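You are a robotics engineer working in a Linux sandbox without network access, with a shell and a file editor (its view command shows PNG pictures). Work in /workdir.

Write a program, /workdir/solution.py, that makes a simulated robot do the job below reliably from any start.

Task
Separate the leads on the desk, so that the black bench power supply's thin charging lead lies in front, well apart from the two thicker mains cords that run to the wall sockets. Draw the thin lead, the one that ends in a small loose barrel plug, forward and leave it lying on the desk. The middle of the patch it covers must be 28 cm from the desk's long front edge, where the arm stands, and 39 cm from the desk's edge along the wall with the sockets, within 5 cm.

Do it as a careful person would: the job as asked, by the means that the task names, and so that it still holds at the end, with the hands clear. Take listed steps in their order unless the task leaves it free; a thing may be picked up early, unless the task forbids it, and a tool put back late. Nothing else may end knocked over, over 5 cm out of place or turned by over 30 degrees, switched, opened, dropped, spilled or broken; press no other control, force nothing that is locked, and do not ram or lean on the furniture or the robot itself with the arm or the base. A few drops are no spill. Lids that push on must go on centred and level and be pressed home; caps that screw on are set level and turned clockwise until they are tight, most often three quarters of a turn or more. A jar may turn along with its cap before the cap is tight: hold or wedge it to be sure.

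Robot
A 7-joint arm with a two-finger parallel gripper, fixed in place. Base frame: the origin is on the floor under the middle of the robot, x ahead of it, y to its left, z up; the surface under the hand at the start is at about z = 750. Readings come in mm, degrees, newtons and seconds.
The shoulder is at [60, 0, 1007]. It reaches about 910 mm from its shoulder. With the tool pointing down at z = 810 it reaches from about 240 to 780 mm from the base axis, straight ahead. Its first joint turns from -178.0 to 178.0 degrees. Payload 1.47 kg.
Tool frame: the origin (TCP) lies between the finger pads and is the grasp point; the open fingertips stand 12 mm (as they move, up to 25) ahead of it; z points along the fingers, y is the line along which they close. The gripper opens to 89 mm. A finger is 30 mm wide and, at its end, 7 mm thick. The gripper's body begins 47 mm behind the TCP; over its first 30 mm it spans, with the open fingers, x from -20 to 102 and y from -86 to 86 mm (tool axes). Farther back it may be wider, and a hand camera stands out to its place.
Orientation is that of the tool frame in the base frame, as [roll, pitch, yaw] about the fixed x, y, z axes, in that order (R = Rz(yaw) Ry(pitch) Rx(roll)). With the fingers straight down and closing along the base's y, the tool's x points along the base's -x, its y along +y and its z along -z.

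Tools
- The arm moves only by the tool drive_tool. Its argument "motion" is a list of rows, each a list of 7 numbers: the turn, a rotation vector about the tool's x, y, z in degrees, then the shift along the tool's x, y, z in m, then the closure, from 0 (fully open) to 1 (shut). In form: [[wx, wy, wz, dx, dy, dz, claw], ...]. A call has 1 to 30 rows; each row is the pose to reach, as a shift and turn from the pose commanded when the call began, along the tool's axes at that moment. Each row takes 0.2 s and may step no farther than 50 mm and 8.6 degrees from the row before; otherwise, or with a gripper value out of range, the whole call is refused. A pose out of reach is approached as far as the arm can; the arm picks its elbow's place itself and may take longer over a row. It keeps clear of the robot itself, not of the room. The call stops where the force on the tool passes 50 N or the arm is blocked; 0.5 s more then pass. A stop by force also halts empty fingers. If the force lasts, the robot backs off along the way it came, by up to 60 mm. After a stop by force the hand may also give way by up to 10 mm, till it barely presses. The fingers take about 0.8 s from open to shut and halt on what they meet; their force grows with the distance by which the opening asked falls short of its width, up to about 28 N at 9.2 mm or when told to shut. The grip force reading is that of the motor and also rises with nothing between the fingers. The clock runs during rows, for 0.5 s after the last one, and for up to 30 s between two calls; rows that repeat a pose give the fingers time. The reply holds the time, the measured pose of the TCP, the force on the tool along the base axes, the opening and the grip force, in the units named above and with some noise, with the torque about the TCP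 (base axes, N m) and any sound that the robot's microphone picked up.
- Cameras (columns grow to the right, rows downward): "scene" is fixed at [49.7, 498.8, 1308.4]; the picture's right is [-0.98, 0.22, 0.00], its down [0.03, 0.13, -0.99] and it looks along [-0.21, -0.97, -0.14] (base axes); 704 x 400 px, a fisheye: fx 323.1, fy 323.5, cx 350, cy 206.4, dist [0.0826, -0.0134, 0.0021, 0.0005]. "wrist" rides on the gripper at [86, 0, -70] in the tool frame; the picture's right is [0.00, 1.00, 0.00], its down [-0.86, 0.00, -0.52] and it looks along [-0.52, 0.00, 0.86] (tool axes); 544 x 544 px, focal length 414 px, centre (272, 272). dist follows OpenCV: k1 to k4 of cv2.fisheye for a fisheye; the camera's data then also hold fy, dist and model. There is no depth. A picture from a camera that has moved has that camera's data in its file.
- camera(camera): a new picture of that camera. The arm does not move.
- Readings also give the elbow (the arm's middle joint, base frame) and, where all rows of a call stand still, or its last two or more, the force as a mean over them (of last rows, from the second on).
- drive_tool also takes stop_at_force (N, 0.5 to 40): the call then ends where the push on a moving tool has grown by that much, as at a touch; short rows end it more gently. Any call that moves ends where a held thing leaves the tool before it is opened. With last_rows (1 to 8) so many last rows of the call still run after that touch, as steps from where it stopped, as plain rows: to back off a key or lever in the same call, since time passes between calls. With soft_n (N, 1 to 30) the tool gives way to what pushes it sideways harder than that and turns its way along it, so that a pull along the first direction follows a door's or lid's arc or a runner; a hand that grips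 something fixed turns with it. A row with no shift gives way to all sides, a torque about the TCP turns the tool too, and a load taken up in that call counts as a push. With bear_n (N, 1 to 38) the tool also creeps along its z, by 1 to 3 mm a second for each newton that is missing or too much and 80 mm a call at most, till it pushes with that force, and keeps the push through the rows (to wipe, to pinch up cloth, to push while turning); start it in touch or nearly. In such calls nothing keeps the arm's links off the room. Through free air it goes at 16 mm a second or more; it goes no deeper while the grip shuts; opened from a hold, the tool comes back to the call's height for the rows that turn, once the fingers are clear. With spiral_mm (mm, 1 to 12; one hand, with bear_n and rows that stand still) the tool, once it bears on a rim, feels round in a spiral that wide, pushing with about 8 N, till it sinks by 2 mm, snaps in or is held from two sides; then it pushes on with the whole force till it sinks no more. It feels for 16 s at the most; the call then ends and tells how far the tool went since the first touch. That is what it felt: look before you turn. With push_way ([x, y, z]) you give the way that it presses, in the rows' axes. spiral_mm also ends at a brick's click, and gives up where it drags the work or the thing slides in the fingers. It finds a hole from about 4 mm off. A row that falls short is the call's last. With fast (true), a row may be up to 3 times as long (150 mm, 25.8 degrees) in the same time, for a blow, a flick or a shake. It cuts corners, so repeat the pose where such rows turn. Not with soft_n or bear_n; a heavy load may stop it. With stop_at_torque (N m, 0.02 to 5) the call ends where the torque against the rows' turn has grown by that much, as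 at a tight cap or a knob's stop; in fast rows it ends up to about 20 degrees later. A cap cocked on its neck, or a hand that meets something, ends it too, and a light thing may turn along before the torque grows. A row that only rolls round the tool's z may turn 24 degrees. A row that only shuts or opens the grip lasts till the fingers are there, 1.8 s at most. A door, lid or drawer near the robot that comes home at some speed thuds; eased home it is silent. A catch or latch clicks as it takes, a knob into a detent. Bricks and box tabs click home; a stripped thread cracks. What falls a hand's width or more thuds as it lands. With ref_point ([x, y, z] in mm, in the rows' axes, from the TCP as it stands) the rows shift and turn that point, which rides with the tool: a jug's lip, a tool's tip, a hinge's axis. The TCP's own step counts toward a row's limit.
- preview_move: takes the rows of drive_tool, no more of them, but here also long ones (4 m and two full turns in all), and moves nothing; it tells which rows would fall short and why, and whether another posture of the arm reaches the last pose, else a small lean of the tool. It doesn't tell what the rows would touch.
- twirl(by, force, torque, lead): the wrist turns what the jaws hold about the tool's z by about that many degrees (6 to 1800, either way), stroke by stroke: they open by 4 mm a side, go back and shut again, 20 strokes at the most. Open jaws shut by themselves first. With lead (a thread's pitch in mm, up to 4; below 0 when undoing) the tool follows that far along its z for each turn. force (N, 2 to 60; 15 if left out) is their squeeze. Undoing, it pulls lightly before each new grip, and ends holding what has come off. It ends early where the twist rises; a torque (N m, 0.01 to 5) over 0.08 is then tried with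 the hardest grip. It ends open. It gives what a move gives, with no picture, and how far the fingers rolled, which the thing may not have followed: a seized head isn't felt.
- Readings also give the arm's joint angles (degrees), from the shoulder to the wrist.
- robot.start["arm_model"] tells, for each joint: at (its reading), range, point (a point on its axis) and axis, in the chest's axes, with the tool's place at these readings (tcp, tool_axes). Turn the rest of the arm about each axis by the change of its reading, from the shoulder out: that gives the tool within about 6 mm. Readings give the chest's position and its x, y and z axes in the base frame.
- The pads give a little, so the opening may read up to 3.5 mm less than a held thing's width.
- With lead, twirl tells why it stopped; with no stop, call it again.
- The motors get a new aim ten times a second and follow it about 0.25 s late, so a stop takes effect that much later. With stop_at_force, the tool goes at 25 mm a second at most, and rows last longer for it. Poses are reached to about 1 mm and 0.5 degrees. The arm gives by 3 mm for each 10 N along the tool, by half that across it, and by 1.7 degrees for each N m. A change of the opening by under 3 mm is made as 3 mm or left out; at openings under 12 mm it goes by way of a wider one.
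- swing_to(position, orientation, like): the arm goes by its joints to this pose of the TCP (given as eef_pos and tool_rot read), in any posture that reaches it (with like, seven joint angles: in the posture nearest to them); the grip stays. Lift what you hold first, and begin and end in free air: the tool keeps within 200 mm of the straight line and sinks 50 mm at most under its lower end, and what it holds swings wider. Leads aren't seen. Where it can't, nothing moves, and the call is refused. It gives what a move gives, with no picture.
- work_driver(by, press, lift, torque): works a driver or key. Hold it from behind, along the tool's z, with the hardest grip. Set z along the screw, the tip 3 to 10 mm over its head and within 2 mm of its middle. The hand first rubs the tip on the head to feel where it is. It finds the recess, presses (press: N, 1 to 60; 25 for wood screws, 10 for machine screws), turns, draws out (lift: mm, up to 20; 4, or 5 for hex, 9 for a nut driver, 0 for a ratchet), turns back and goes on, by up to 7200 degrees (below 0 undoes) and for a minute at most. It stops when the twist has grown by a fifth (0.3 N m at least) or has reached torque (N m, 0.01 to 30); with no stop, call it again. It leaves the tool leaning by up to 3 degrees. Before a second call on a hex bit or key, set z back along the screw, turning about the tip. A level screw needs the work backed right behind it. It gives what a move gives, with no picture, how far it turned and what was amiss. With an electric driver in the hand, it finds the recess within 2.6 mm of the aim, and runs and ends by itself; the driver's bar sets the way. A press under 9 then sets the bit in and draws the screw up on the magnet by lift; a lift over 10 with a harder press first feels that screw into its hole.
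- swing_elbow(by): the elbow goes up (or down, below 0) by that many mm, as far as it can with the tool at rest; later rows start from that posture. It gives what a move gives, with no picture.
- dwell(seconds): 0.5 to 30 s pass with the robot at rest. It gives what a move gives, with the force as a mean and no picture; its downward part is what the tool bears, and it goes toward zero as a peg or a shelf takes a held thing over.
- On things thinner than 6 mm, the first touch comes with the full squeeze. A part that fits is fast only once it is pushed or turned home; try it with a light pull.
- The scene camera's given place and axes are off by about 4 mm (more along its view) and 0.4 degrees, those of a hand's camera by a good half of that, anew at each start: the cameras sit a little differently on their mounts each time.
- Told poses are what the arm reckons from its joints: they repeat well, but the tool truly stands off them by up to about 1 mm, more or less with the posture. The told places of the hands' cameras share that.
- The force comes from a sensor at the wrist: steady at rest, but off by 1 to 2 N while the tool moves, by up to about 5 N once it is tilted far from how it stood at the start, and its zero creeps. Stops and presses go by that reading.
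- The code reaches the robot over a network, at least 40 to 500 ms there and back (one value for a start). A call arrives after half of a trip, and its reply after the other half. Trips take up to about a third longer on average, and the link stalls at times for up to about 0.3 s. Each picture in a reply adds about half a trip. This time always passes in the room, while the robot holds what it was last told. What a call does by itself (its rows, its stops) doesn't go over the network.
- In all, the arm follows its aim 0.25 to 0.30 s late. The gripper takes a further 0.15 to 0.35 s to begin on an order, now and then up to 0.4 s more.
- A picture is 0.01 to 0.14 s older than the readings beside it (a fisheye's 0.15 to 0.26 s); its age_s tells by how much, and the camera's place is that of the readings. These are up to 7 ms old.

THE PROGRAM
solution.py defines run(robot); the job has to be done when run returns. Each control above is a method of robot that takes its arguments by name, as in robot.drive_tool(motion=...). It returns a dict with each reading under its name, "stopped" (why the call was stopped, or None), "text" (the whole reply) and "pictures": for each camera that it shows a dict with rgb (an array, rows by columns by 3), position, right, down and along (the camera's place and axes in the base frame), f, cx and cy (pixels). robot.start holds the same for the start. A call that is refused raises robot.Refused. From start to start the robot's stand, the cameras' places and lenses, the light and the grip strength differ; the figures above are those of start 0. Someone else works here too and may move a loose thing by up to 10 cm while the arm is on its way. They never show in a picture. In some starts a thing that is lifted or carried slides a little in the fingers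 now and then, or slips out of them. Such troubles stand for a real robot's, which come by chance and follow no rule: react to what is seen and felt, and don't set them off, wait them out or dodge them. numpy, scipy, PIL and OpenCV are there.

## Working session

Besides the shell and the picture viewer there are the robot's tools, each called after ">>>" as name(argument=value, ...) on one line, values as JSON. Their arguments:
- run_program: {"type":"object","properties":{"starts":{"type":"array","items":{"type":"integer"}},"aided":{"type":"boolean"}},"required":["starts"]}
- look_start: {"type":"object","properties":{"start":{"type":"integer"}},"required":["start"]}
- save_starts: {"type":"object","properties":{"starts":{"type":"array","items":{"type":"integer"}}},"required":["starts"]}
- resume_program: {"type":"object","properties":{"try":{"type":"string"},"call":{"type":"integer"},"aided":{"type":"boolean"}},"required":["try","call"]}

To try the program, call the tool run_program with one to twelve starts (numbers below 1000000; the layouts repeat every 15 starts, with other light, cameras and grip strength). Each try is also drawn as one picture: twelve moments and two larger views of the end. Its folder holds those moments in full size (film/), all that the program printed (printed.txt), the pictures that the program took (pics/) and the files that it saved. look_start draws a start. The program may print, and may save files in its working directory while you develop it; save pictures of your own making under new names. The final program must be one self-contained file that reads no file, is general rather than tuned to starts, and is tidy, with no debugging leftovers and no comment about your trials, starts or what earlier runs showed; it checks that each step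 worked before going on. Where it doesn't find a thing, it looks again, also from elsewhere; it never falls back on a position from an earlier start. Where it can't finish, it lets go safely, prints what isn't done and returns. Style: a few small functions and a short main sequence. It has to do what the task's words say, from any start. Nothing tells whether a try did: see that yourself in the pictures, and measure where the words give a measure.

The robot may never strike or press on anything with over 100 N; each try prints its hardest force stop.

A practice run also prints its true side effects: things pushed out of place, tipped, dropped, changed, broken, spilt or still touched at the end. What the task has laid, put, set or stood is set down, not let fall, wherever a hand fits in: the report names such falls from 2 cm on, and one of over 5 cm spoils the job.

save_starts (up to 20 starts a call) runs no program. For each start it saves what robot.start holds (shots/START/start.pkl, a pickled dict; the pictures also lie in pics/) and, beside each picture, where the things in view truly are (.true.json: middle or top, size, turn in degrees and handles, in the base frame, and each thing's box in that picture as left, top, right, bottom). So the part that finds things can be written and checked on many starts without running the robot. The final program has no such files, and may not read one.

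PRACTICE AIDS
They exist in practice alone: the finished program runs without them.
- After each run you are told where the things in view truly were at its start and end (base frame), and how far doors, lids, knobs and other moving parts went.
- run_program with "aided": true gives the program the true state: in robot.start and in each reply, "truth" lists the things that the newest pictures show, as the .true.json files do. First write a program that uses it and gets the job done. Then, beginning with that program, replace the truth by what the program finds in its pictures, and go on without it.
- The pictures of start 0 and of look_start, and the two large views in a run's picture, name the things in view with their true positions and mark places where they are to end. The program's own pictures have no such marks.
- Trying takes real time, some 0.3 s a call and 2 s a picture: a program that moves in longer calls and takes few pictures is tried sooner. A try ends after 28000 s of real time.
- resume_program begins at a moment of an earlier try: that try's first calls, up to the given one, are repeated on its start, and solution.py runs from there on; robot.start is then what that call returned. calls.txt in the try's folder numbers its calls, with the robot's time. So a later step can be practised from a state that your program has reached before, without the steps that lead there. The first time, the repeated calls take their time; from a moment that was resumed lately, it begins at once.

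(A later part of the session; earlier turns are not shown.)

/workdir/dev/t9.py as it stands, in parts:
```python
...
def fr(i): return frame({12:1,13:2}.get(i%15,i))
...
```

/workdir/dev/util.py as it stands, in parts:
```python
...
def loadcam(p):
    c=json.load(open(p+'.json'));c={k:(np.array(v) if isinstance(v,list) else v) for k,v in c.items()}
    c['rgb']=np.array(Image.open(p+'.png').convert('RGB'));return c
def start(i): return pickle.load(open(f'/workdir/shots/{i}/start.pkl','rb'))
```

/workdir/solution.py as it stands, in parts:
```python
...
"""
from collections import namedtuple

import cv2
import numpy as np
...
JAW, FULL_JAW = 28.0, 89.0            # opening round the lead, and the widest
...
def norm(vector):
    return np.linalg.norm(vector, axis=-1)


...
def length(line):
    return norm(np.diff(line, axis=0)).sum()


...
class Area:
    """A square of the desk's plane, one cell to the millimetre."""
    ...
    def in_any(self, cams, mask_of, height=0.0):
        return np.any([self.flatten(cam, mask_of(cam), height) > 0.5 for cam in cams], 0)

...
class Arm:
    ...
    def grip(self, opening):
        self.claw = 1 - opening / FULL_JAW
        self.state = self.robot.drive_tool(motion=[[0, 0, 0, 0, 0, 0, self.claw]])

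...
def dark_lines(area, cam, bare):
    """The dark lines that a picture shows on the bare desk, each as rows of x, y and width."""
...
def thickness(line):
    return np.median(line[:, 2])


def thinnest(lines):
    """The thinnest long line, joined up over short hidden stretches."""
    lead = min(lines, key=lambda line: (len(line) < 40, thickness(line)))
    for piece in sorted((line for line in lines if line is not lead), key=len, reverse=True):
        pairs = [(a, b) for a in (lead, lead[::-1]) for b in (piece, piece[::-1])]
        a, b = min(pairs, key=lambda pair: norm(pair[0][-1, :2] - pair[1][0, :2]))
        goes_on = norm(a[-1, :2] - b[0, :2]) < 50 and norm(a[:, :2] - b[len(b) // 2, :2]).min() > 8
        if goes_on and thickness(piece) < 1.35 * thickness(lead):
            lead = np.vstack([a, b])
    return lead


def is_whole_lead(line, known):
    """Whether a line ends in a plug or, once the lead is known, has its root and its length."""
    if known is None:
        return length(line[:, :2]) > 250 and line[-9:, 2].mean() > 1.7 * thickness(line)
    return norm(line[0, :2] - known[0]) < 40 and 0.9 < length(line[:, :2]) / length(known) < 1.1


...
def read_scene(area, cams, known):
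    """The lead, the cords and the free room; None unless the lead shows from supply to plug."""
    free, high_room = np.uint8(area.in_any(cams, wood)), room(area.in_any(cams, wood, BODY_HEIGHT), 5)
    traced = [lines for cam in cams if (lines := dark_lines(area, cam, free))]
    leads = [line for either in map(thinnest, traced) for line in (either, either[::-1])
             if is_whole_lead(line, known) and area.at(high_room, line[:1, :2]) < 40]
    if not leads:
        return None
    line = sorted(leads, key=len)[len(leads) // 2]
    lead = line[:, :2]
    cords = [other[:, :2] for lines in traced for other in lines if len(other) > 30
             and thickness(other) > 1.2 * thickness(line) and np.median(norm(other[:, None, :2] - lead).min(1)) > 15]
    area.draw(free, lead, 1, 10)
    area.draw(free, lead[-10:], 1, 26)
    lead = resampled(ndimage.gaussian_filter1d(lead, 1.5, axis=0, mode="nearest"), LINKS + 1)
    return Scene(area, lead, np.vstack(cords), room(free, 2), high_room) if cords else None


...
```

View /workdir/pics/o.png

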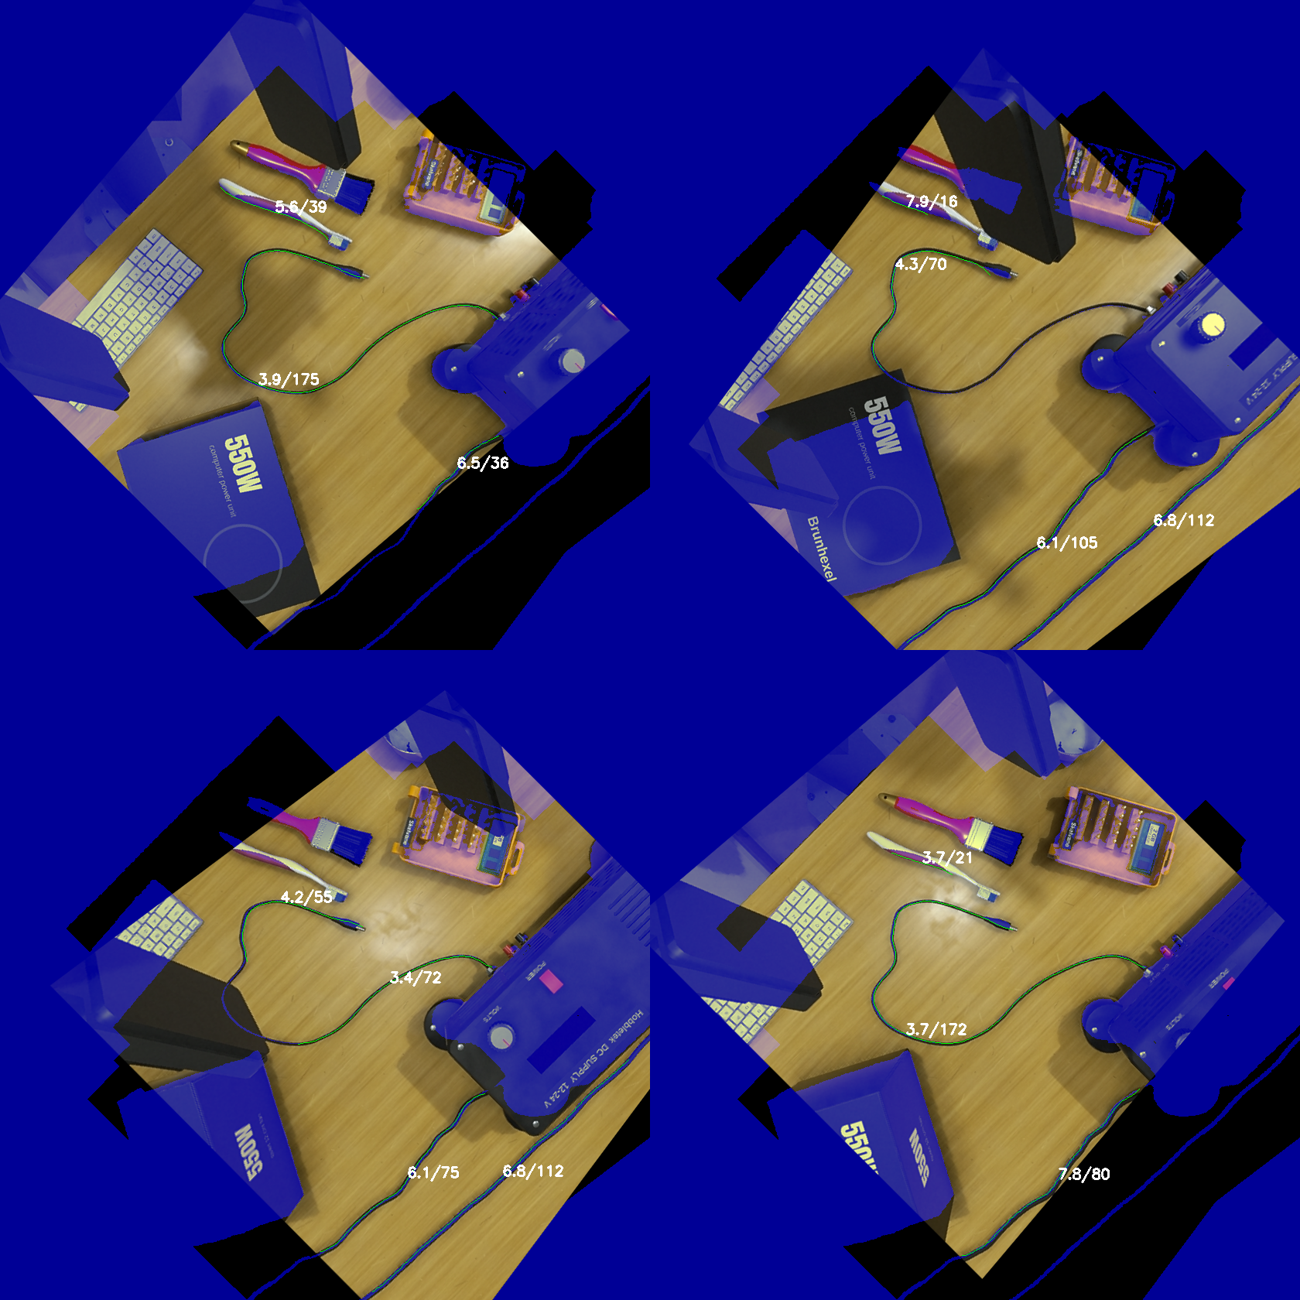

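```bash
cd /workdir && python3 - <<'E'
s=open('solution.py').read()
def rep(a,b):
    global s
    assert s.count(a)==1,(a,s.count(a))
    s=s.replace(a,b)
def between(a,b,new):
    global s
    i=s.index(a); j=s.index(b,i) if b else len(s)
    s=s[:i]+new+s[j:]
between("def thinnest(lines)","def is_whole_lead(",'''def slenderness(line):
    return len(line) / thickness(line)


def mismatch(line, piece):
    """How badly the end of a line leads on to the start of a piece."""
    gap, way = piece[0, :2] - line[-1, :2], (line[-1] - line[-4] + piece[3] - piece[0])[:2]
    return 0.3 * norm(gap) + norm(gap - way * norm(gap) / max(norm(way), 20))


def slenderest(lines):
    """The longest line for its width, joined up over short hidden stretches."""
    line = max(lines, key=slenderness)
    for piece in sorted(lines, key=len, reverse=True):
        head, tail = min(product((line, line[::-1]), (piece, piece[::-1])), key=lambda pair: mismatch(*pair))
        if mismatch(head, tail) < 20 and norm(head[:, :2] - tail[len(tail) // 2, :2]).min() > 8:
            line = np.vstack([head, tail])
    return line


''')
rep("from collections import namedtuple\n","from collections import namedtuple\nfrom itertools import product\n")
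rep("map(thinnest, traced)","map(slenderest, traced)")
rep("sorted(leads, key=len)[len(leads) // 2]","max(leads, key=slenderness)")
rep("if len(other) > 30\n","if len(other) > 60\n")
open('solution.py','w').write(s)
E
cd dev; cat > t12.py <<'E'
from t9 import *
for run in sorted(glob.glob('../runs/00[457]*')):
    i=int(run.split('start')[1]); o,u,v=fr(i); fs=sorted(glob.glob(run+'/pics/*wrist.png'))
    cams=[loadcam(f[:-4]) for f in fs]; c=cams[-1]
    area=S.Area(o+260*u+354*v,420); free=np.uint8(area.in_any(cams[1:],S.wood))
    L=S.dark_lines(area,c,free)
    print(run[8:],[len(l) for l in L],S.length(S.slenderest(L)[:,:2]).round() if L else None)
E
python3 t12.py; time python3 t9.py all '009*' '010*'
```

```text
004_start1 [44, 56, 37] 222.0
005_start9 [173, 75] 692.0
007_start0 [171, 79] 684.0
007_start1 [69, 79, 97, 15] 689.0
007_start15 [172, 79] 688.0
007_start16 [169, 80] 680.0
0 bad of 156Traceback (most recent call last):
  File "/workdir/dev/t12.py", line 6, in <module>
    L=S.dark_lines(area,c,free)
  File "/workdir/solution.py", line 258, in dark_lines
    on_desk = np.flatnonzero(ndimage.binary_opening(area.at(bare, across[:, [0, -1]]).min(1) > 0.5))
                                                    ~~~~~~~^^^^^^^^^^^^^^^^^^^^^^^^^^
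  File "/workdir/solution.py", line 90, in at
    return ndimage.map_coordinates(layer, np.moveaxis(points - self.origin, -1, 0), np.float32, order=1)
           ~~~~~~~~~~~~~~~~~~~~~~~^^^^^^^^^^^^^^^^^^^^^^^^^^^^^^^^^^^^^^^^^^^^^^^^^^^^^^^^^^^^^^^^^^^^^^
    raise RuntimeError('input and output rank must be > 0')
RuntimeError: input and output rank must be > 0

real	4m5.679s
user	7m6.926s
sys	0m55.828s
```

```bash
cd /workdir && cp solution.py dev/sol_v3.py && cat > dev/fault.py <<'E'


_draw, _run, _n = draw_lead, run, [0, 0]
def draw_lead(arm, drag):
    _n[0] += 1
    if _n[0] == 1:
        mode = _n[1]
        if mode < 3:
            p = (0.3, 0.55, 0.75)[mode]
            drag = drag._replace(end=drag.start + p * (drag.end - drag.start), turn=p * drag.turn)
        else:
            arm.grip(JAW)
    print("drag", _n, drag.start.round(), drag.end.round(), round(np.degrees(drag.turn)))
    _draw(arm, drag)
def run(robot):
    _n[:] = 0, int(robot.start["pictures"]["wrist"]["rgb"].astype(int).sum()) % 4
    _run(robot)
E
cat dev/sol_v3.py dev/fault.py > solution.py; cd dev; python3 -c "
import util
print({i:int(util.start(i)['pictures']['wrist']['rgb'].astype(int).sum())%4 for i in range(15,35)})"
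```

```text
{15: 2, 16: 3, 17: 1, 18: 2, 19: 0, 20: 0, 21: 0, 22: 1, 23: 1, 24: 2, 25: 0, 26: 2, 27: 2, 28: 0, 29: 3, 30: 3, 31: 3, 32: 1, 33: 0, 34: 0}
```

>>> run_program(starts=[15,17,19,21,22,31], aided=true)

```text
start 15: the program ran to its end; ended at 109 s after 57 calls; force stops 0; side effects: none; picture: runs/011_start15/film.png
truly, at the start (base frame, mm): charging lead middle [665.0, -31.0, 753.0]; repair desk top [570.0, 250.0, 750.0], turned -90.0 degrees; toothbrush middle [392.0, 17.0, 756.0], turned 21.0 degrees; dusting brush middle [368.0, 69.0, 756.0], turned 23.0 degrees; charging plug middle [586.0, 90.0, 756.0], turned 8.0 degrees; flat bit middle [514.0, 184.0, 766.0], turned -62.0 degrees; cross bit middle [486.0, 193.0, 766.0], turned -62.0 degrees; bit case lid middle [529.0, 206.0, 781.0], turned to -0.0 degrees (shut 0.0, open 125.0); flat bit middle [509.0, 193.0, 766.0], turned -62.0 degrees; cross bit middle [481.0, 202.0, 766.0], turned -62.0 degrees; flat bit middle [504.0, 202.0, 766.0], turned -62.0 degrees; hex bit middle [532.0, 194.0, 766.0], turned -62.0 degrees; hex bit middle [527.0, 203.0, 766.0], turned -62.0 degrees; hex bit middle [522.0, 212.0, 766.0], turned -62.0 degrees; bit case middle [537.0, 205.0, 760.0], turned -62.0 degrees; star bit middle [550.0, 204.0, 766.0], turned -62.0 degrees
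truly, at the end (base frame, mm): charging lead middle [521.0, -53.0, 753.0]; repair desk top [570.0, 250.0, 750.0], turned -90.0 degrees; dusting brush middle [368.0, 69.0, 756.0], turned 23.0 degrees; toothbrush middle [392.0, 17.0, 756.0], turned 21.0 degrees; charging plug middle [471.0, 22.0, 756.0], turned 123.0 degrees; bit case lid middle [529.0, 206.0, 781.0], turned to -0.0 degrees (shut 0.0, open 125.0); rubber pad middle [405.0, 236.0, 753.0], turned -5.0 degrees; bit case middle [537.0, 205.0, 760.0], turned -62.0 degrees; voltage dial middle [723.0, 78.0, 842.0], turned to 0.0 degrees (shut 0.0, open 240.0); screw tin middle [393.0, 264.0, 764.0], turned -90.0 degrees
truly, parts that move: bit case lid turns from 0 (shut) to 125 (open) degrees: -0 at the start, -0 to -0 on the way, -0 at the end; carton flap turns from 0 (shut) to 120 (open) degrees: -0 at the start, -0 to -0 on the way, -0 at the end; voltage dial turns from 0 (shut) to 240 (open) degrees: 0 at the start, 0 to 0 on the way, 0 at the end; power supply switch turns from -12 (shut) to 12 (open) degrees: -12 at the start, -12 to -12 on the way, -12 at the end
drag [1, 0] [667. -80.] [593. -87.] 15
drag [2, 0] [563. -25.] [382. -55.] -42
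Done: the lead's middle lies 270 mm from the front edge and 384 mm from the edge at the wall; the lead is 155 mm from the mains cords.

start 17: the program ran to its end; ended at 121 s after 57 calls; force stops 0; side effects: none; picture: runs/011_start17/film.png
truly, at the start (base frame, mm): charging lead middle [527.0, 484.0, 753.0]; repair desk top [261.0, 615.0, 750.0], turned -45.0 degrees; case screw middle [126.0, 470.0, 753.0], turned -33.0 degrees; screw tin middle [126.0, 501.0, 764.0], turned -45.0 degrees; rubber pad middle [154.0, 489.0, 753.0], turned 40.0 degrees; dusting brush middle [246.0, 344.0, 756.0], turned 68.0 degrees; cross bit middle [222.0, 521.0, 766.0], turned -16.0 degrees; cross bit middle [232.0, 518.0, 766.0], turned -16.0 degrees; cross bit middle [242.0, 515.0, 766.0], turned -16.0 degrees; cross bit middle [252.0, 512.0, 766.0], turned -16.0 degrees; cross bit middle [262.0, 509.0, 766.0], turned -16.0 degrees; flat bit middle [228.0, 541.0, 766.0], turned -16.0 degrees; flat bit middle [238.0, 538.0, 766.0], turned -16.0 degrees; bit case lid middle [264.0, 555.0, 781.0], turned to -0.0 degrees (shut 0.0, open 125.0); toothbrush middle [300.0, 325.0, 756.0], turned 66.0 degrees; flat bit middle [248.0, 535.0, 766.0], turned -16.0 degrees
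truly, at the end (base frame, mm): charging lead middle [453.0, 371.0, 753.0]; repair desk top [261.0, 615.0, 750.0], turned -45.0 degrees; dusting brush middle [246.0, 344.0, 756.0], turned 68.0 degrees; toothbrush middle [300.0, 325.0, 756.0], turned 66.0 degrees; charging plug middle [379.0, 388.0, 756.0], turned -11.0 degrees; bit case lid middle [264.0, 555.0, 781.0], turned to -0.0 degrees (shut 0.0, open 125.0); rubber pad middle [154.0, 489.0, 753.0], turned 40.0 degrees; bit case middle [270.0, 560.0, 760.0], turned -16.0 degrees; voltage dial middle [491.0, 602.0, 842.0], turned to 0.0 degrees (shut 0.0, open 240.0); screw tin middle [126.0, 501.0, 764.0], turned -45.0 degrees; power supply switch middle [436.0, 654.0, 837.0], turned to -12.0 degrees (shut -12.0, open 12.0)
truly, parts that move: bit case lid turns from 0 (shut) to 125 (open) degrees: -0 at the start, -0 to -0 on the way, -0 at the end; carton flap turns from 0 (shut) to 120 (open) degrees: -0 at the start, -0 to -0 on the way, -0 at the end; voltage dial turns from 0 (shut) to 240 (open) degrees: 0 at the start, 0 to 0 on the way, 0 at the end; power supply switch turns from -12 (shut) to 12 (open) degrees: -12 at the start, -12 to -12 on the way, -12 at the end
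drag [1, 2] [524. 450.] [410. 313.] -27
drag [2, 2] [439. 318.] [409. 254.] 31
Done: the lead's middle lies 284 mm from the front edge and 382 mm from the edge at the wall; the lead is 152 mm from the mains cords.

start 19: the program ran to its end; ended at 124 s after 57 calls; force stops 0; side effects: none; picture: runs/011_start19/film.png
truly, at the start (base frame, mm): charging lead middle [562.0, 519.0, 753.0]; repair desk top [297.0, 651.0, 750.0], turned -45.0 degrees; screw tin middle [162.0, 536.0, 764.0], turned -45.0 degrees; rubber pad middle [190.0, 524.0, 753.0], turned 40.0 degrees; long flat screwdriver middle [-79.0, 631.0, 763.0], turned -45.0 degrees; precision screwdriver middle [44.0, 609.0, 761.0], turned -21.0 degrees; dusting brush middle [282.0, 379.0, 756.0], turned 68.0 degrees; toothbrush middle [336.0, 360.0, 756.0], turned 66.0 degrees; hex bit middle [269.0, 596.0, 766.0], turned -16.0 degrees; bit case lid middle [299.0, 591.0, 781.0], turned to -0.0 degrees (shut 0.0, open 125.0); star bit middle [275.0, 615.0, 766.0], turned -16.0 degrees; bit case middle [305.0, 595.0, 760.0], turned -16.0 degrees; star bit middle [285.0, 613.0, 766.0], turned -16.0 degrees
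truly, at the end (base frame, mm): charging lead middle [488.0, 411.0, 753.0]; repair desk top [297.0, 651.0, 750.0], turned -45.0 degrees; dusting brush middle [282.0, 379.0, 756.0], turned 68.0 degrees; toothbrush middle [336.0, 360.0, 756.0], turned 66.0 degrees; charging plug middle [419.0, 423.0, 756.0], turned -15.0 degrees; bit case lid middle [299.0, 591.0, 781.0], turned to -0.0 degrees (shut 0.0, open 125.0); rubber pad middle [190.0, 524.0, 753.0], turned 40.0 degrees; bit case middle [305.0, 595.0, 760.0], turned -16.0 degrees; voltage dial middle [526.0, 638.0, 842.0], turned to 0.0 degrees (shut 0.0, open 240.0); screw tin middle [162.0, 536.0, 764.0], turned -45.0 degrees; power supply switch middle [472.0, 689.0, 837.0], turned to -12.0 degrees (shut -12.0, open 12.0)
truly, parts that move: bit case lid turns from 0 (shut) to 125 (open) degrees: -0 at the start, -0 to -0 on the way, -0 at the end; carton flap turns from 0 (shut) to 120 (open) degrees: -0 at the start, -0 to -0 on the way, -0 at the end; voltage dial turns from 0 (shut) to 240 (open) degrees: 0 at the start, 0 to 0 on the way, 0 at the end; power supply switch turns from -12 (shut) to 12 (open) degrees: -12 at the start, -12 to -12 on the way, -12 at the end
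drag [1, 0] [518. 486.] [475. 433.] -20
drag [2, 0] [536. 437.] [432. 297.] 42
Done: the lead's middle lies 283 mm from the front edge and 384 mm from the edge at the wall; the lead is 152 mm from the mains cords.

start 21: the program ran to its end; ended at 108 s after 57 calls; force stops 0; side effects: none; picture: runs/011_start21/film.png
truly, at the start (base frame, mm): charging lead middle [665.0, -31.0, 753.0]; repair desk top [570.0, 250.0, 750.0], turned -90.0 degrees; carton flap middle [581.0, -293.0, 848.0], turned to -0.0 degrees (shut 0.0, open 120.0); power unit carton middle [585.0, -285.0, 799.0], turned -28.0 degrees; spare netbook keyboard middle [335.0, -230.0, 752.0], turned -86.0 degrees; toothbrush middle [392.0, 17.0, 756.0], turned 21.0 degrees; bench power supply plug middle [750.0, -438.0, 880.0], turned 180.0 degrees; bench power supply cord middle [770.0, -237.0, 764.0]; dusting brush middle [368.0, 69.0, 756.0], turned 23.0 degrees; charging plug middle [586.0, 90.0, 756.0], turned 8.0 degrees; voltage dial middle [723.0, 78.0, 842.0], turned to 0.0 degrees (shut 0.0, open 240.0)
truly, at the end (base frame, mm): charging lead middle [523.0, -56.0, 753.0]; repair desk top [570.0, 250.0, 750.0], turned -90.0 degrees; dusting brush middle [368.0, 69.0, 756.0], turned 23.0 degrees; toothbrush middle [392.0, 17.0, 756.0], turned 21.0 degrees; charging plug middle [465.0, 10.0, 756.0], turned -56.0 degrees; bit case lid middle [529.0, 206.0, 781.0], turned to -0.0 degrees (shut 0.0, open 125.0); rubber pad middle [405.0, 236.0, 753.0], turned -5.0 degrees; bit case middle [537.0, 205.0, 760.0], turned -62.0 degrees; voltage dial middle [723.0, 78.0, 842.0], turned to 0.0 degrees (shut 0.0, open 240.0); screw tin middle [393.0, 264.0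, 764.0], turned -90.0 degrees; power supply switch middle [721.0, 153.0, 837.0], turned to -12.0 degrees (shut -12.0, open 12.0)
truly, parts that move: carton flap turns from 0 (shut) to 120 (open) degrees: -0 at the start, -0 to -0 on the way, -0 at the end; voltage dial turns from 0 (shut) to 240 (open) degrees: 0 at the start, 0 to 0 on the way, 0 at the end; bit case lid turns from 0 (shut) to 125 (open) degrees: -0 at the start, -0 to -0 on the way, -0 at the end; power supply switch turns from -12 (shut) to 12 (open) degrees: -12 at the start, -12 to -12 on the way, -12 at the end
drag [1, 1] [666. -80.] [534. -93.] 21
drag [2, 1] [520.  -8.] [383. -48.] -31
Done: the lead's middle lies 270 mm from the front edge and 381 mm from the edge at the wall; the lead is 152 mm from the mains cords.

start 22: the program ran to its end; ended at 129 s after 58 calls; force stops 0; side effects: none; picture: runs/011_start22/film.png
truly, at the start (base frame, mm): charging lead middle [563.0, 519.0, 753.0]; repair desk top [297.0, 651.0, 750.0], turned -45.0 degrees; screw tin middle [162.0, 536.0, 764.0], turned -45.0 degrees; rubber pad middle [190.0, 524.0, 753.0], turned 40.0 degrees; cross bit middle [258.0, 556.0, 766.0], turned -16.0 degrees; precision screwdriver middle [44.0, 609.0, 761.0], turned -21.0 degrees; cross bit middle [268.0, 553.0, 766.0], turned -16.0 degrees; cross bit middle [278.0, 550.0, 766.0], turned -16.0 degrees; flat bit middle [263.0, 576.0, 766.0], turned -16.0 degrees; cross bit middle [288.0, 547.0, 766.0], turned -16.0 degrees; flat bit middle [274.0, 573.0, 766.0], turned -16.0 degrees; dusting brush middle [282.0, 379.0, 756.0], turned 68.0 degrees; cross bit middle [298.0, 544.0, 766.0], turned -16.0 degrees; flat bit middle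 [284.0, 570.0, 766.0], turned -16.0 degrees; bit case lid middle [299.0, 591.0, 781.0], turned to -0.0 degrees (shut 0.0, open 125.0); hex bit middle [269.0, 596.0, 766.0], turned -16.0 degrees
truly, at the end (base frame, mm): charging lead middle [472.0, 402.0, 753.0]; repair desk top [297.0, 651.0, 750.0], turned -45.0 degrees; dusting brush middle [282.0, 379.0, 756.0], turned 68.0 degrees; toothbrush middle [336.0, 360.0, 756.0], turned 66.0 degrees; charging plug middle [401.0, 422.0, 756.0], turned 163.0 degrees; bit case lid middle [299.0, 591.0, 781.0], turned to -0.0 degrees (shut 0.0, open 125.0); bit case middle [306.0, 595.0, 760.0], turned -17.0 degrees; rubber pad middle [190.0, 524.0, 753.0], turned 40.0 degrees; voltage dial middle [526.0, 638.0, 842.0], turned to 0.0 degrees (shut 0.0, open 240.0); screw tin middle [162.0, 536.0, 764.0], turned -45.0 degrees; power supply switch middle [472.0, 689.0, 837.0], turned to -12.0 degrees (shut -12.0, open 12.0)
truly, parts that move: bit case lid turns from 0 (shut) to 125 (open) degrees: -0 at the start, -0 to -0 on the way, -0 at the end; carton flap turns from 0 (shut) to 120 (open) degrees: -0 at the start, -0 to -0 on the way, -0 at the end; voltage dial turns from 0 (shut) to 240 (open) degrees: 0 at the start, 0 to 0 on the way, 0 at the end; power supply switch turns from -12 (shut) to 12 (open) degrees: -12 at the start, -12 to -12 on the way, -12 at the end
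drag [1, 3] [560. 481.] [411. 303.] -35
drag [2, 3] [520. 478.] [377. 303.] -68
Done: the lead's middle lies 267 mm from the front edge and 390 mm from the edge at the wall; the lead is 157 mm from the mains cords.

start 31: the program ran to its end; ended at 110 s after 57 calls; force stops 0; side effects: none; picture: runs/011_start31/film.png
truly, at the start (base frame, mm): charging lead middle [562.0, 519.0, 753.0]; repair desk top [297.0, 651.0, 750.0], turned -45.0 degrees; spare netbook keyboard middle [470.0, 145.0, 752.0], turned -41.0 degrees; carton flap middle [688.0, 275.0, 848.0], turned to -0.0 degrees (shut 0.0, open 120.0); power unit carton middle [686.0, 283.0, 799.0], turned 17.0 degrees; toothbrush middle [336.0, 360.0, 756.0], turned 66.0 degrees
truly, at the end (base frame, mm): charging lead middle [486.0, 409.0, 753.0]; repair desk top [297.0, 651.0, 750.0], turned -45.0 degrees; dusting brush middle [282.0, 379.0, 756.0], turned 68.0 degrees; toothbrush middle [336.0, 360.0, 756.0], turned 66.0 degrees; charging plug middle [415.0, 423.0, 756.0], turned -14.0 degrees; bit case lid middle [299.0, 591.0, 781.0], turned to -0.0 degrees (shut 0.0, open 125.0); rubber pad middle [190.0, 524.0, 753.0], turned 40.0 degrees; bit case middle [305.0, 595.0, 760.0], turned -16.0 degrees; voltage dial middle [526.0, 638.0, 842.0], turned to 0.0 degrees (shut 0.0, open 240.0); screw tin middle [162.0, 536.0, 764.0], turned -45.0 degrees; power supply switch middle [472.0, 689.0, 837.0], turned to -12.0 degrees (shut -12.0, open 12.0)
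truly, parts that move: carton flap turns from 0 (shut) to 120 (open) degrees: -0 at the start, -0 to -0 on the way, -0 at the end; bit case lid turns from 0 (shut) to 125 (open) degrees: -0 at the start, -0 to -0 on the way, -0 at the end; voltage dial turns from 0 (shut) to 240 (open) degrees: 0 at the start, 0 to 0 on the way, 0 at the end; power supply switch turns from -12 (shut) to 12 (open) degrees: -12 at the start, -12 to -12 on the way, -12 at the end
drag [1, 1] [521. 482.] [441. 384.] -37
drag [2, 1] [500. 379.] [431. 294.] 35
Done: the lead's middle lies 282 mm from the front edge and 384 mm from the edge at the wall; the lead is 153 mm from the mains cords.
```

```bash
cd /workdir && cp dev/sol_v3.py solution.py && cat > dev/ends.py <<'E'
import sys,glob
from PIL import Image
runs=[r for p in sys.argv[1:] for r in sorted(glob.glob(f'/workdir/runs/{p}'))]
n=min(len(runs),4 if len(runs)>6 else 3); W=Image.new('RGB',(440*n,440*((len(runs)+n-1)//n)))
for i,r in enumerate(runs): W.paste(Image.open(sorted(glob.glob(r+'/pics/*wrist.png'))[-1]).resize((440,440)),(440*(i%n),440*(i//n)))
W.save('/workdir/pics/sheet.png'); print([r.split('/')[-1] for r in runs])
E
python3 dev/ends.py '011*'; cat solution.py
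```

```text
['011_start15', '011_start17', '011_start19', '011_start21', '011_start22', '011_start31']
"""Draw the bench supply's thin charging lead forward, well clear of the mains cords.

The hand camera finds the desk's edges, the lead and the things round it. A small elastic model
of the lead chooses where to pinch it and where to draw it. The result is measured, and mended by
further drags where needed. Lengths are in mm, angles in radians, places in the base frame.
"""
from collections import namedtuple
from itertools import product

import cv2
import numpy as np
from scipy import ndimage
from scipy.spatial.transform import Rotation

DESK_Z = 750.0
FROM_FRONT, FROM_WALL = 280.0, 390.0  # where the lead's middle is to lie
TOLERANCE, AIM = 50.0, 28.0           # the miss allowed, and the miss that is left unmended
APART = 75.0                          # least distance from the mains cords
MAX_DRAGS = 8

SHOULDER, REACH = np.array([60.0, 0.0]), 700.0  # with the fingers down
TIP, HOVER = 25.0, 150.0              # fingertips ahead of the TCP; TCP over the desk on the way
JAW, FULL_JAW = 28.0, 89.0            # opening round the lead, and the widest
BODY_HEIGHT = 70.0                    # lower things pass under the hand's body and camera
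FINGER_DISCS = np.array([[0, 16, 26], [0, -16, 26]])            # tool x, y and radius
BODY_DISCS = np.array([[0, 34, 26], [0, -34, 26], [15, 0, 36], [75, 0, 40]])

LINKS = 34                            # of the lead's model
STIFFNESS = 1e6                       # bending stiffness over friction per length, mm^3

Desk = namedtuple("Desk", "goal axes")  # axes: away from the front edge, away from the wall
Scene = namedtuple("Scene", "area lead cords low_room high_room")
Drag = namedtuple("Drag", "start heading end turn")  # heading: that of the tool's x


class Unfinished(Exception):
    """The job can't be carried on."""


# Geometry

def unit(angle):
    return np.stack([np.cos(angle), np.sin(angle)], -1)


def bearing(vector):
    return np.arctan2(vector[..., 1], vector[..., 0])


def norm(vector):
    return np.linalg.norm(vector, axis=-1)


def wrapped(angle):
    return (angle + np.pi) % (2 * np.pi) - np.pi


def length(line):
    return norm(np.diff(line, axis=0)).sum()


def link_angles(line):
    return np.unwrap(bearing(np.diff(line, axis=0)))


def resampled(line, count):
    run = np.r_[0, np.cumsum(norm(np.diff(line, axis=0)))]
    return np.stack([np.interp(np.linspace(0, run[-1], count), run, c) for c in line.T], -1)


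class Area:
    """A square of the desk's plane, one cell to the millimetre."""

    def __init__(self, centre, half):
        self.origin = centre - half
        self.xy = self.origin + np.moveaxis(np.mgrid[:2 * half, :2 * half], 0, -1)

    def flatten(self, cam, image, height=0.0):
        """What a picture shows in each cell, taken at that height over the desk."""
        ray = np.dstack([self.xy, np.full(self.xy.shape[:2], DESK_Z + height)]) - cam["position"]
        scale = cam["f"] / np.maximum(ray @ cam["along"], 1e-3)
        col = cam["cx"] - 0.5 + scale * (ray @ cam["right"])
        row = cam["cy"] - 0.5 + scale * (ray @ cam["down"])
        return cv2.remap(np.float32(image), np.float32(col), np.float32(row), cv2.INTER_LINEAR)

    def in_any(self, cams, mask_of, height=0.0):
        return np.any([self.flatten(cam, mask_of(cam), height) > 0.5 for cam in cams], 0)

    def at(self, layer, points):
        return ndimage.map_coordinates(layer, np.moveaxis(points - self.origin, -1, 0), np.float32, order=1)

    def draw(self, layer, line, value, width):
        cv2.polylines(layer, [np.int32(np.round(line - self.origin)[:, ::-1])], False, value, width)


# The arm

class Arm:
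    def __init__(self, robot):
        self.robot, self.state, self.claw = robot, robot.start, 0.0
        cam, to_tool = robot.start["pictures"]["wrist"], self.rotation.inv()
        self.eye = to_tool.apply(cam["position"] - self.position)
        self.eye_axes = to_tool * Rotation.from_matrix(np.c_[cam["right"], cam["down"], cam["along"]])

    @property
    def position(self):
        return np.array(self.state["eef_pos"], float)

    @property
    def rotation(self):
        return Rotation.from_euler("xyz", self.state["tool_rot"], degrees=True)

    def move(self, position, rotation=None, step=35.0, **guard):
        """Go straight to a pose, and tell whether the hand got there."""
        to_tool = self.rotation.inv()
        shift = to_tool.apply(position - self.position)
        turn = np.zeros(3) if rotation is None else (to_tool * rotation).as_rotvec(degrees=True)
        count = int(np.clip(np.ceil(max(norm(shift) / step, norm(turn) / 7)), 1, 30))
        rows = [np.r_[turn * k / count, shift * k / count / 1000, self.claw].tolist() for k in range(1, count + 1)]
        self.state = self.robot.drive_tool(motion=rows, **guard)
        return not self.state["stopped"] and norm(self.position - position) < 6

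    def to_height(self, height, **manner):
        return self.move(np.r_[self.position[:2], DESK_Z + height], **manner)

    def grip(self, opening):
        self.claw = 1 - opening / FULL_JAW
        self.state = self.robot.drive_tool(motion=[[0, 0, 0, 0, 0, 0, self.claw]])

    def picture(self):
        return self.robot.camera(camera="wrist")["pictures"]["wrist"]

    def look(self, place, height, heading, aside=0.0):
        """A picture from over a place, its top toward heading, aimed that far to the left on the desk."""
        camera = Rotation.from_euler("ZXY", [heading - np.pi / 2, np.pi, -np.arctan(aside / height)])
        tool = camera * self.eye_axes.inv()
        self.move(np.r_[place, DESK_Z + height] - tool.apply(self.eye), tool)
        if self.state["stopped"]:
            raise Unfinished("the arm was stopped on its way to look at the desk")
        return self.picture()


def fingers_down(heading):
    return Rotation.from_euler("ZX", [heading, np.pi])


# Seeing the desk

def past_fingers(cam):
    """The part of a picture that the open fingers leave free."""
    row, col = np.indices(cam["rgb"].shape[:2])
    return (row - cam["cy"] < 0.15 * cam["f"]) | (abs(col - cam["cx"]) < 0.32 * cam["f"])


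def wood(cam, paler=0.7):
    """The pixels that have the desk top's tint, in light or shade, or are up to that much paler."""
    red, green, blue = np.moveaxis(cv2.GaussianBlur(np.float32(cam["rgb"]), (0, 0), 1.0) + 10, -1, 0)
    tint = np.log(red / blue)
    warm = (red > green) & (np.log(red / green) < 0.6 * tint + 0.1) & past_fingers(cam)
    sure = warm & (red - blue > 30) & (tint > 0.5)
    if not sure.any():
        return sure
    tint -= np.percentile(tint[sure], 70)
    warmth = red * (1 - np.exp(-0.9 - tint))
    return warm & (-paler < tint) & (tint < 0.22) & (warmth > 0.42 * np.percentile(warmth[sure], 60))


def straight_edge(area, cams, angles, least_offset=-np.inf):
    """The desk's longest straight outer edge with an inward normal at one of these angles.

    Returns the normal and the points on the edge, or None.
    """
    top = ndimage.binary_opening(area.in_any(cams, lambda cam: wood(cam, 0.35)), iterations=3)
    rim = area.xy[top & ~ndimage.binary_erosion(top | ~area.in_any(cams, past_fingers))]
    body, best, points = area.xy[::8, ::8][top[::8, ::8]], None, []
    for normal in unit(angles) if len(body) else []:
        depth, outermost = rim @ normal, np.percentile(body @ normal, 2)
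        counts, cuts = np.histogram(depth[depth > least_offset], outermost + np.arange(-150, 10, 2))
        near = rim[abs(depth - cuts[counts.argmax()] - 1) < 2.5]
        if counts.any() and len(near) > len(points):
            best, points = normal, near
    if len(points) < 120:
        return None
    across = np.linalg.eigh(np.cov(points.T))[1][:, 0]
    return across * np.sign(across @ best), points


def has_wall(area, cams, normal, points):
    """Whether a pale wall lies beyond an edge, rather than the dark floor."""
    blue = np.max([area.flatten(cam, cam["rgb"][..., 2]) for cam in cams], 0)
    beyond, within = (np.median(area.at(blue, points + step * normal)) for step in (-45, 15))
    return beyond > 1.2 * within


def find_desk(arm):
    """Find the front edge and the end at the wall, and from them the lead's goal."""
    heading = bearing(arm.position)
    arm.move(np.r_[320 * unit(heading), DESK_Z + 350])
    arm.move(arm.position, arm.rotation * Rotation.from_euler("z", -arm.state["joint angles"][6], degrees=True))
    area, cams, around = Area(np.zeros(2), 900), [], np.radians(np.arange(-75, 75, 0.5))
    for aside in (0, 200, -200):
        cams.append(arm.look(360 * unit(heading), 480, heading, aside))
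        if front := straight_edge(area, cams, heading + around, 100):
            break
    else:
        raise Unfinished("the desk's front edge was not found")
    heading, offset = bearing(front[0]), front[1].mean(0) @ front[0]
    for depth, aside in ((200, 270), (120, 420), (280, 180)):
        cams += [arm.look((offset + depth) * unit(heading), 500, heading, side * aside) for side in (-1, 1)]
        front = straight_edge(area, cams, heading + around / 20, 100)
        for side in (1, -1):
            end = straight_edge(area, cams, heading + side * np.pi / 2 + around / 20)
            if front and end and has_wall(area, cams, *end):
                axes = np.array([front[0], unit(bearing(front[0]) + side * np.pi / 2)])
                goal = [front[1].mean(0) @ axes[0] + FROM_FRONT, end[1].mean(0) @ axes[1] + FROM_WALL]
                return Desk(goal @ axes, axes)
    raise Unfinished("the desk's edge along the wall was not found")


# Seeing the leads

def thin_darkness(cam):
    """How much darker each pixel is than the desk on both sides of it, from 0 to 1."""
    red = cv2.GaussianBlur(np.float32(cam["rgb"][..., 0]), (0, 0), 0.7)
    size = int(22 * cam["f"] / (cam["position"][2] - DESK_Z)) | 1
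    ground = cv2.morphologyEx(red, cv2.MORPH_CLOSE, cv2.getStructuringElement(cv2.MORPH_ELLIPSE, (size, size)))
    return (1 - red / (ground + 1)) * (ground > 0.35 * np.percentile(red, 75)) * past_fingers(cam)


def follow(area, ink, point, heading):
    """Walk along a dark line to its end."""
    path, turns = [point], np.radians(np.arange(-36, 37, 3))
    while len(path) < 300:
        ahead = path[-1] + unit(heading + turns)[:, None] * np.arange(2, 11, 2)[:, None]
        score = area.at(ink, ahead).mean(1) - 0.1 * turns ** 2
        if score.max() < 0.26:
            break
        heading += turns[score.argmax()]
        path.append(path[-1] + 4 * unit(heading))


def dark_lines(area, cam, bare):
    """The dark lines that a picture shows on the bare desk, each as rows of x, y and width."""
    ink = area.flatten(cam, thin_darkness(cam), 2)
    ridge = cv2.GaussianBlur(ink, (0, 0), 1.0)
    untraced, lines, ways = ridge.copy(), [], np.radians(np.arange(0, 180, 5))
    while untraced.max() > 0.4:
        seed = area.xy[np.unravel_index(untraced.argmax(), ink.shape)]
        way = ways[area.at(ridge, seed + unit(ways)[:, None] * np.arange(-12, 13, 3)[:, None]).sum(1).argmax()]
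        line = np.vstack([follow(area, ridge, seed, way + np.pi)[::-1], follow(area, ridge, seed, way)])
        area.draw(untraced, line, 0, 22)
        if length(line) > 60:
            line = resampled(line, int(length(line) / 4))
            sideways = unit(bearing(np.gradient(line, axis=0)) + np.pi / 2)
            across = line[:, None] + sideways[:, None] * np.arange(-12, 13)[:, None]
            widths = np.maximum(area.at(ink, across[:, 4:-4]) - 0.1, 0).sum(1) / 0.7
            on_desk = np.flatnonzero(ndimage.binary_opening(area.at(bare, across[:, [0, -1]]).min(1) > 0.5))
            if len(on_desk) > max(12, 0.6 * len(line)):
                lines.append(np.c_[line, widths][on_desk[0]:on_desk[-1] + 1])
    return lines


def thickness(line):
    return np.median(line[:, 2])


def slenderness(line):
    return len(line) / thickness(line)


def mismatch(line, piece):
    """How badly the end of a line leads on to the start of a piece."""
    gap, way = piece[0, :2] - line[-1, :2], (line[-1] - line[-4] + piece[3] - piece[0])[:2]
    return 0.3 * norm(gap) + norm(gap - way * norm(gap) / max(norm(way), 20))


def slenderest(lines):
    """The longest line for its width, joined up over short hidden stretches."""
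    line = max(lines, key=slenderness)
    for piece in sorted(lines, key=len, reverse=True):
        head, tail = min(product((line, line[::-1]), (piece, piece[::-1])), key=lambda pair: mismatch(*pair))
        if mismatch(head, tail) < 20 and norm(head[:, :2] - tail[len(tail) // 2, :2]).min() > 8:
            line = np.vstack([head, tail])
    return line


def is_whole_lead(line, known):
    """Whether a line ends in a plug or, once the lead is known, has its root and its length."""
    if known is None:
        return length(line[:, :2]) > 250 and line[-9:, 2].mean() > 1.7 * thickness(line)
    return norm(line[0, :2] - known[0]) < 40 and 0.9 < length(line[:, :2]) / length(known) < 1.1


def room(free, speck):
    """Each cell's distance from the nearest thing bigger than a speck; below 0 inside one."""
    things = ndimage.binary_opening(free == 0, iterations=speck)
    return ndimage.distance_transform_edt(~things) - ndimage.distance_transform_edt(things)


def read_scene(area, cams, known):
    """The lead, the cords and the free room; None unless the lead shows from supply to plug."""
    free, high_room = np.uint8(area.in_any(cams, wood)), room(area.in_any(cams, wood, BODY_HEIGHT), 5)
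    traced = [lines for cam in cams if (lines := dark_lines(area, cam, free))]
    leads = [line for either in map(slenderest, traced) for line in (either, either[::-1])
             if is_whole_lead(line, known) and area.at(high_room, line[:1, :2]) < 40]
    if not leads:
        return None
    line = max(leads, key=slenderness)
    lead = line[:, :2]
    cords = [other[:, :2] for lines in traced for other in lines if len(other) > 60
             and thickness(other) > 1.2 * thickness(line) and np.median(norm(other[:, None, :2] - lead).min(1)) > 15]
    area.draw(free, lead, 1, 10)
    area.draw(free, lead[-10:], 1, 26)
    lead = resampled(ndimage.gaussian_filter1d(lead, 1.5, axis=0, mode="nearest"), LINKS + 1)
    return Scene(area, lead, np.vstack(cords), room(free, 2), high_room) if cords else None


def inspect(arm, desk, known=None, setbacks=0):
    """Look at the desk round the goal from four sides; from elsewhere after a setback or if need be."""
    area, heading = Area(desk.goal, 420), bearing(desk.axes[0])
    arm.grip(FULL_JAW)
    for shift, height in np.roll([(0, 450), (-40, 500), (20, 400)], -setbacks, 0):
        cams = [arm.look(desk.goal + (ahead + shift) * unit(heading) + left * unit(heading + np.pi / 2),
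                         height, heading, -0.5 * left)
                for ahead, left in ((-40, -110), (110, -200), (110, 200), (-40, 110))]
        if scene := read_scene(area, cams, known):
            return scene
    raise Unfinished("the charging lead could not be made out from end to end")


def misses(lead, desk):
    """How far from the goal lie the lead's mean place and the middle of its extent."""
    offsets = (lead - desk.goal) @ desk.axes.T
    return norm(offsets.mean(-2)), norm(offsets.min(-2) + offsets.max(-2)) / 2


def cord_gap(lead, cords):
    return norm(lead[..., None, :] - cords[::4]).min((-1, -2))


# Planning a drag

def simulate(lead, link, shift, turn, steps=8):
    """The lead's shapes, step by step, as links are pinched, moved, turned and then let go.

    It is a springy chain, fixed at the supply and rubbing on the desk; each step lets it settle.
    """
    size, index = length(lead) / LINKS, np.arange(LINKS)
    bend = np.eye(LINKS) - np.eye(LINKS, k=-1)
    spring = STIFFNESS / size * bend.T @ bend
    rub = size * np.where(index < LINKS - 2, 1, 4)
    held = (index == link[:, None]) | (index == link[:, None] - 1)

    def nodes(angles):
        return lead[0] + size * np.cumsum(unit(angles), 1)

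    def onward(values):
        return np.cumsum(values[:, ::-1], 1)[:, ::-1]

    angles = rest = np.tile(link_angles(lead), (len(link), 1))
    shapes = [nodes(angles)]
    pinch = shapes[0][held].reshape(-1, 2, 2).mean(1, keepdims=True)
    lever = shapes[0] - pinch
    for step in range(1, steps + 3):
        part, holding = step / steps, held & (step <= steps)
        carried = pinch + part * shift[:, None] + norm(lever)[..., None] * unit(bearing(lever) + part * turn[:, None])
        aim = np.where(holding[..., None], carried, shapes[-1])
        for least_slip in (5.0, 0.5, 0.5, 0.5):
            slip = nodes(angles) - aim
            weight = np.where(holding, 2000.0, rub / np.maximum(norm(slip), least_slip))
            torque = size * (unit(angles + np.pi / 2) * onward(weight[..., None] * slip)).sum(-1)
            lean = np.cos(angles[:, None] - angles[..., None]) * onward(weight)[:, np.maximum.outer(index, index)]
            change = np.linalg.solve(size ** 2 * lean + spring, (torque + (angles - rest) @ spring)[..., None])[..., 0]
            angles = angles - change / np.maximum(1, abs(change).max(1, keepdims=True) / 0.4)
        shapes.append(nodes(angles))
    return np.array(shapes)


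def hand_fits(scene, place, heading):
    """Whether the hand can stand on the desk at these places, with its x at these headings."""
    fits = (norm(place - SHOULDER) < REACH) & (abs(wrapped(heading - bearing(place - SHOULDER))) < 2.2)
    for discs, layer in ((FINGER_DISCS, scene.low_room), (BODY_DISCS, scene.high_room)):
        for x, y, radius in discs:
            fits &= scene.area.at(layer, place + x * unit(heading) + y * unit(heading - np.pi / 2)) > radius
    return fits


def pinches(scene, failed):
    """Rows of link, x, y and heading at which the fingers can straddle the lead and nothing else."""
    fine, found = resampled(scene.lead, 5 * LINKS + 1), []
    for link in range(5, LINKS - 3):
        place, heading = scene.lead[link:link + 2].mean(0), link_angles(scene.lead)[link]
        along, across = abs((fine - place) @ unit(heading)), abs((fine - place) @ unit(heading + np.pi / 2))
        between = (abs(np.arange(len(fine)) / 5 - link - 0.5) < 1.5) & (across < JAW / 2 - 6)
        if (between | (along > 19) | (across > JAW / 2 + 14)).all() and all(norm(place - f) > 12 for f in failed):
            found += [[link, *place, heading], [link, *place, heading + np.pi]]
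    found = np.reshape(found, (-1, 4))
    return found[hand_fits(scene, found[:, 1:3], found[:, 3])]


def can_draw(scene, pinch, end, turn):
    """Whether the hand has room all the way, and the lead stays slack."""
    part = np.linspace(0, 1, 25)[:, None]
    way = pinch[:, 1:3] + part[..., None] * (end - pinch[:, 1:3])
    slack = norm(end - scene.lead[0]) < 0.88 * pinch[:, 0] * length(scene.lead) / LINKS
    return slack & (abs(turn) < 1.2) & hand_fits(scene, way, pinch[:, 3] + part * turn).all(0)


def drawbacks(scene, desk, shapes):
    """The cost of each drag: missing the goal, or coming near things, the cords or the lead itself."""
    final = np.concatenate([np.broadcast_to(scene.lead[0], (shapes.shape[1], 1, 2)), shapes[-1]], 1)
    mean_miss, extent_miss = misses(final, desk)
    space = scene.area.at(scene.low_room, shapes[:, :, 2:])
    crowding = np.maximum(np.minimum(space[0], 22) - space, 0).max((0, 2))
    first, second = np.triu_indices(LINKS, 4)
    tangling = np.maximum(22 - norm(shapes[1:, :, first] - shapes[1:, :, second]).min((0, 2)), 0)
    near_cords = np.maximum(APART + 20 - cord_gap(final, scene.cords), 0)
    return np.hypot(mean_miss, 0.7 * extent_miss) + 1.5 * crowding + tangling + 0.5 * near_cords


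def plan_drag(scene, desk, failed):
    """The best pinch, end place and turn, sought widely and then round the best; None without room."""
    random, grips = np.random.default_rng(0), pinches(scene, failed)
    if not len(grips):
        return None
    grip, end, turn = np.arange(len(grips)), np.tile(desk.goal, (len(grips), 1)), np.zeros(len(grips))
    for spread in (120, 40, 20, 10):
        pick = np.r_[np.arange(len(grip)), random.integers(len(grip), size=4000)]
        scatter = random.normal(size=(len(pick), 3)) * spread * (np.arange(len(pick)) >= len(grip))[:, None]
        grip, end, turn = grip[pick], end[pick] + scatter[:, :2], turn[pick] + scatter[:, 2] / 200
        keep = np.flatnonzero(can_draw(scene, grips[grip], end, turn))[:400]
        if not len(keep):
            return None
        grip, end, turn = grip[keep], end[keep], turn[keep]
        shapes = simulate(scene.lead, np.int32(grips[grip, 0]), end - grips[grip, 1:3], turn)
        best = np.argsort(drawbacks(scene, desk, shapes) + 6 * abs(turn))[:spread // 4]
        grip, end, turn = grip[best], end[best], turn[best]
    return Drag(grips[grip[0], 1:3], grips[grip[0], 3], end[0], turn[0])


# Handling the lead

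def lead_at_pinch(scene, cam, drag):
    """Where the lead now lies at the planned pinch, or None if it is no longer there."""
    for line in dark_lines(scene.area, cam, np.uint8(scene.low_room > 0)):
        line = line[:, :2]
        nearest = np.clip(norm(line - drag.start).argmin(), 2, len(line) - 3)
        way = bearing(line[nearest + 2] - line[nearest - 2])
        if norm(line[nearest] - drag.start) < 10 and abs(np.sin(way - drag.heading)) < 0.35:
            return line[nearest]
    return None


def way_is_clear(scene, cam, drag):
    """Whether nothing thicker than the lead has come to lie in the fingers' way."""
    things = scene.area.flatten(cam, past_fingers(cam) & ~wood(cam)) > 0.5
    return scene.area.at(room(~things, 6), np.linspace(drag.start, drag.end)).min() > 10


def pinch_lead(arm, scene, drag, looked_again):
    """Set the fingertips on the desk astride the lead and shut them; tell whether they hold it.

    Glare can pass for a thing in the way, so a second look from four sides has the last word.
    """
    hand = fingers_down(drag.heading)
    if not arm.move(np.r_[drag.start, DESK_Z + HOVER], hand):
        return False
    cam = arm.picture()
    place = lead_at_pinch(scene, cam, drag)
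    if place is None or not (looked_again or way_is_clear(scene, cam, drag)):
        return False
    arm.grip(JAW)
    if not arm.move(np.r_[place, DESK_Z + TIP + 8], hand, stop_at_force=4):
        return False
    arm.move(np.r_[place, DESK_Z + TIP - 6], hand, step=2, stop_at_force=3)
    arm.grip(0)
    return 1.5 < arm.state["width"] < 8


def draw_lead(arm, drag):
    """Draw the pinched lead just over the desk, ending at any snag or slip, and set it down."""
    on_desk = arm.position[2] - DESK_Z
    arm.to_height(on_desk + 5, step=3)
    if not arm.move(np.r_[drag.end, DESK_Z + on_desk + 5], fingers_down(drag.heading + drag.turn),
                    step=8, stop_at_force=6):
        print("The drag ended early:", arm.state["stopped"])
    arm.to_height(on_desk + 1, step=2, stop_at_force=3)


def let_go(arm):
    """Open the fingers a little and lift them straight off the desk."""
    if arm.position[2] < DESK_Z + HOVER - 10:
        arm.grip(JAW)
        arm.to_height(HOVER, step=15)


def in_place(scene, desk, within):
    mean_miss, extent_miss = misses(scene.lead, desk)
    return mean_miss < within and extent_miss < min(1.4 * within, TOLERANCE) and cord_gap(scene.lead, scene.cords) > APART


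def report(scene, desk):
    back, along = (scene.lead.mean(0) - desk.goal) @ desk.axes.T + [FROM_FRONT, FROM_WALL]
    print("Done:" if in_place(scene, desk, TOLERANCE) else "Not done:",
          f"the lead's middle lies {back:.0f} mm from the front edge and {along:.0f} mm from the edge at the wall;",
          f"the lead is {cord_gap(scene.lead, scene.cords):.0f} mm from the mains cords.")


def run(robot):
    arm, failed = Arm(robot), []
    try:
        desk = find_desk(arm)
        scene = first = inspect(arm, desk)
        for attempt in range(MAX_DRAGS):
            if in_place(scene, desk, AIM):
                break
            drag = plan_drag(scene, desk, failed)
            if drag and pinch_lead(arm, scene, drag, looked_again=bool(failed)):
                draw_lead(arm, drag)
            else:
                print("The lead was not pinched; looking again.")
                failed += [drag.start] if drag else []
            let_go(arm)
            scene = inspect(arm, desk, first.lead, attempt)
        report(scene, desk)
    except (Unfinished, robot.Refused) as reason:
        let_go(arm)
        print(f"Not done: the lead is not known to lie in its place, as {reason}.")
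```

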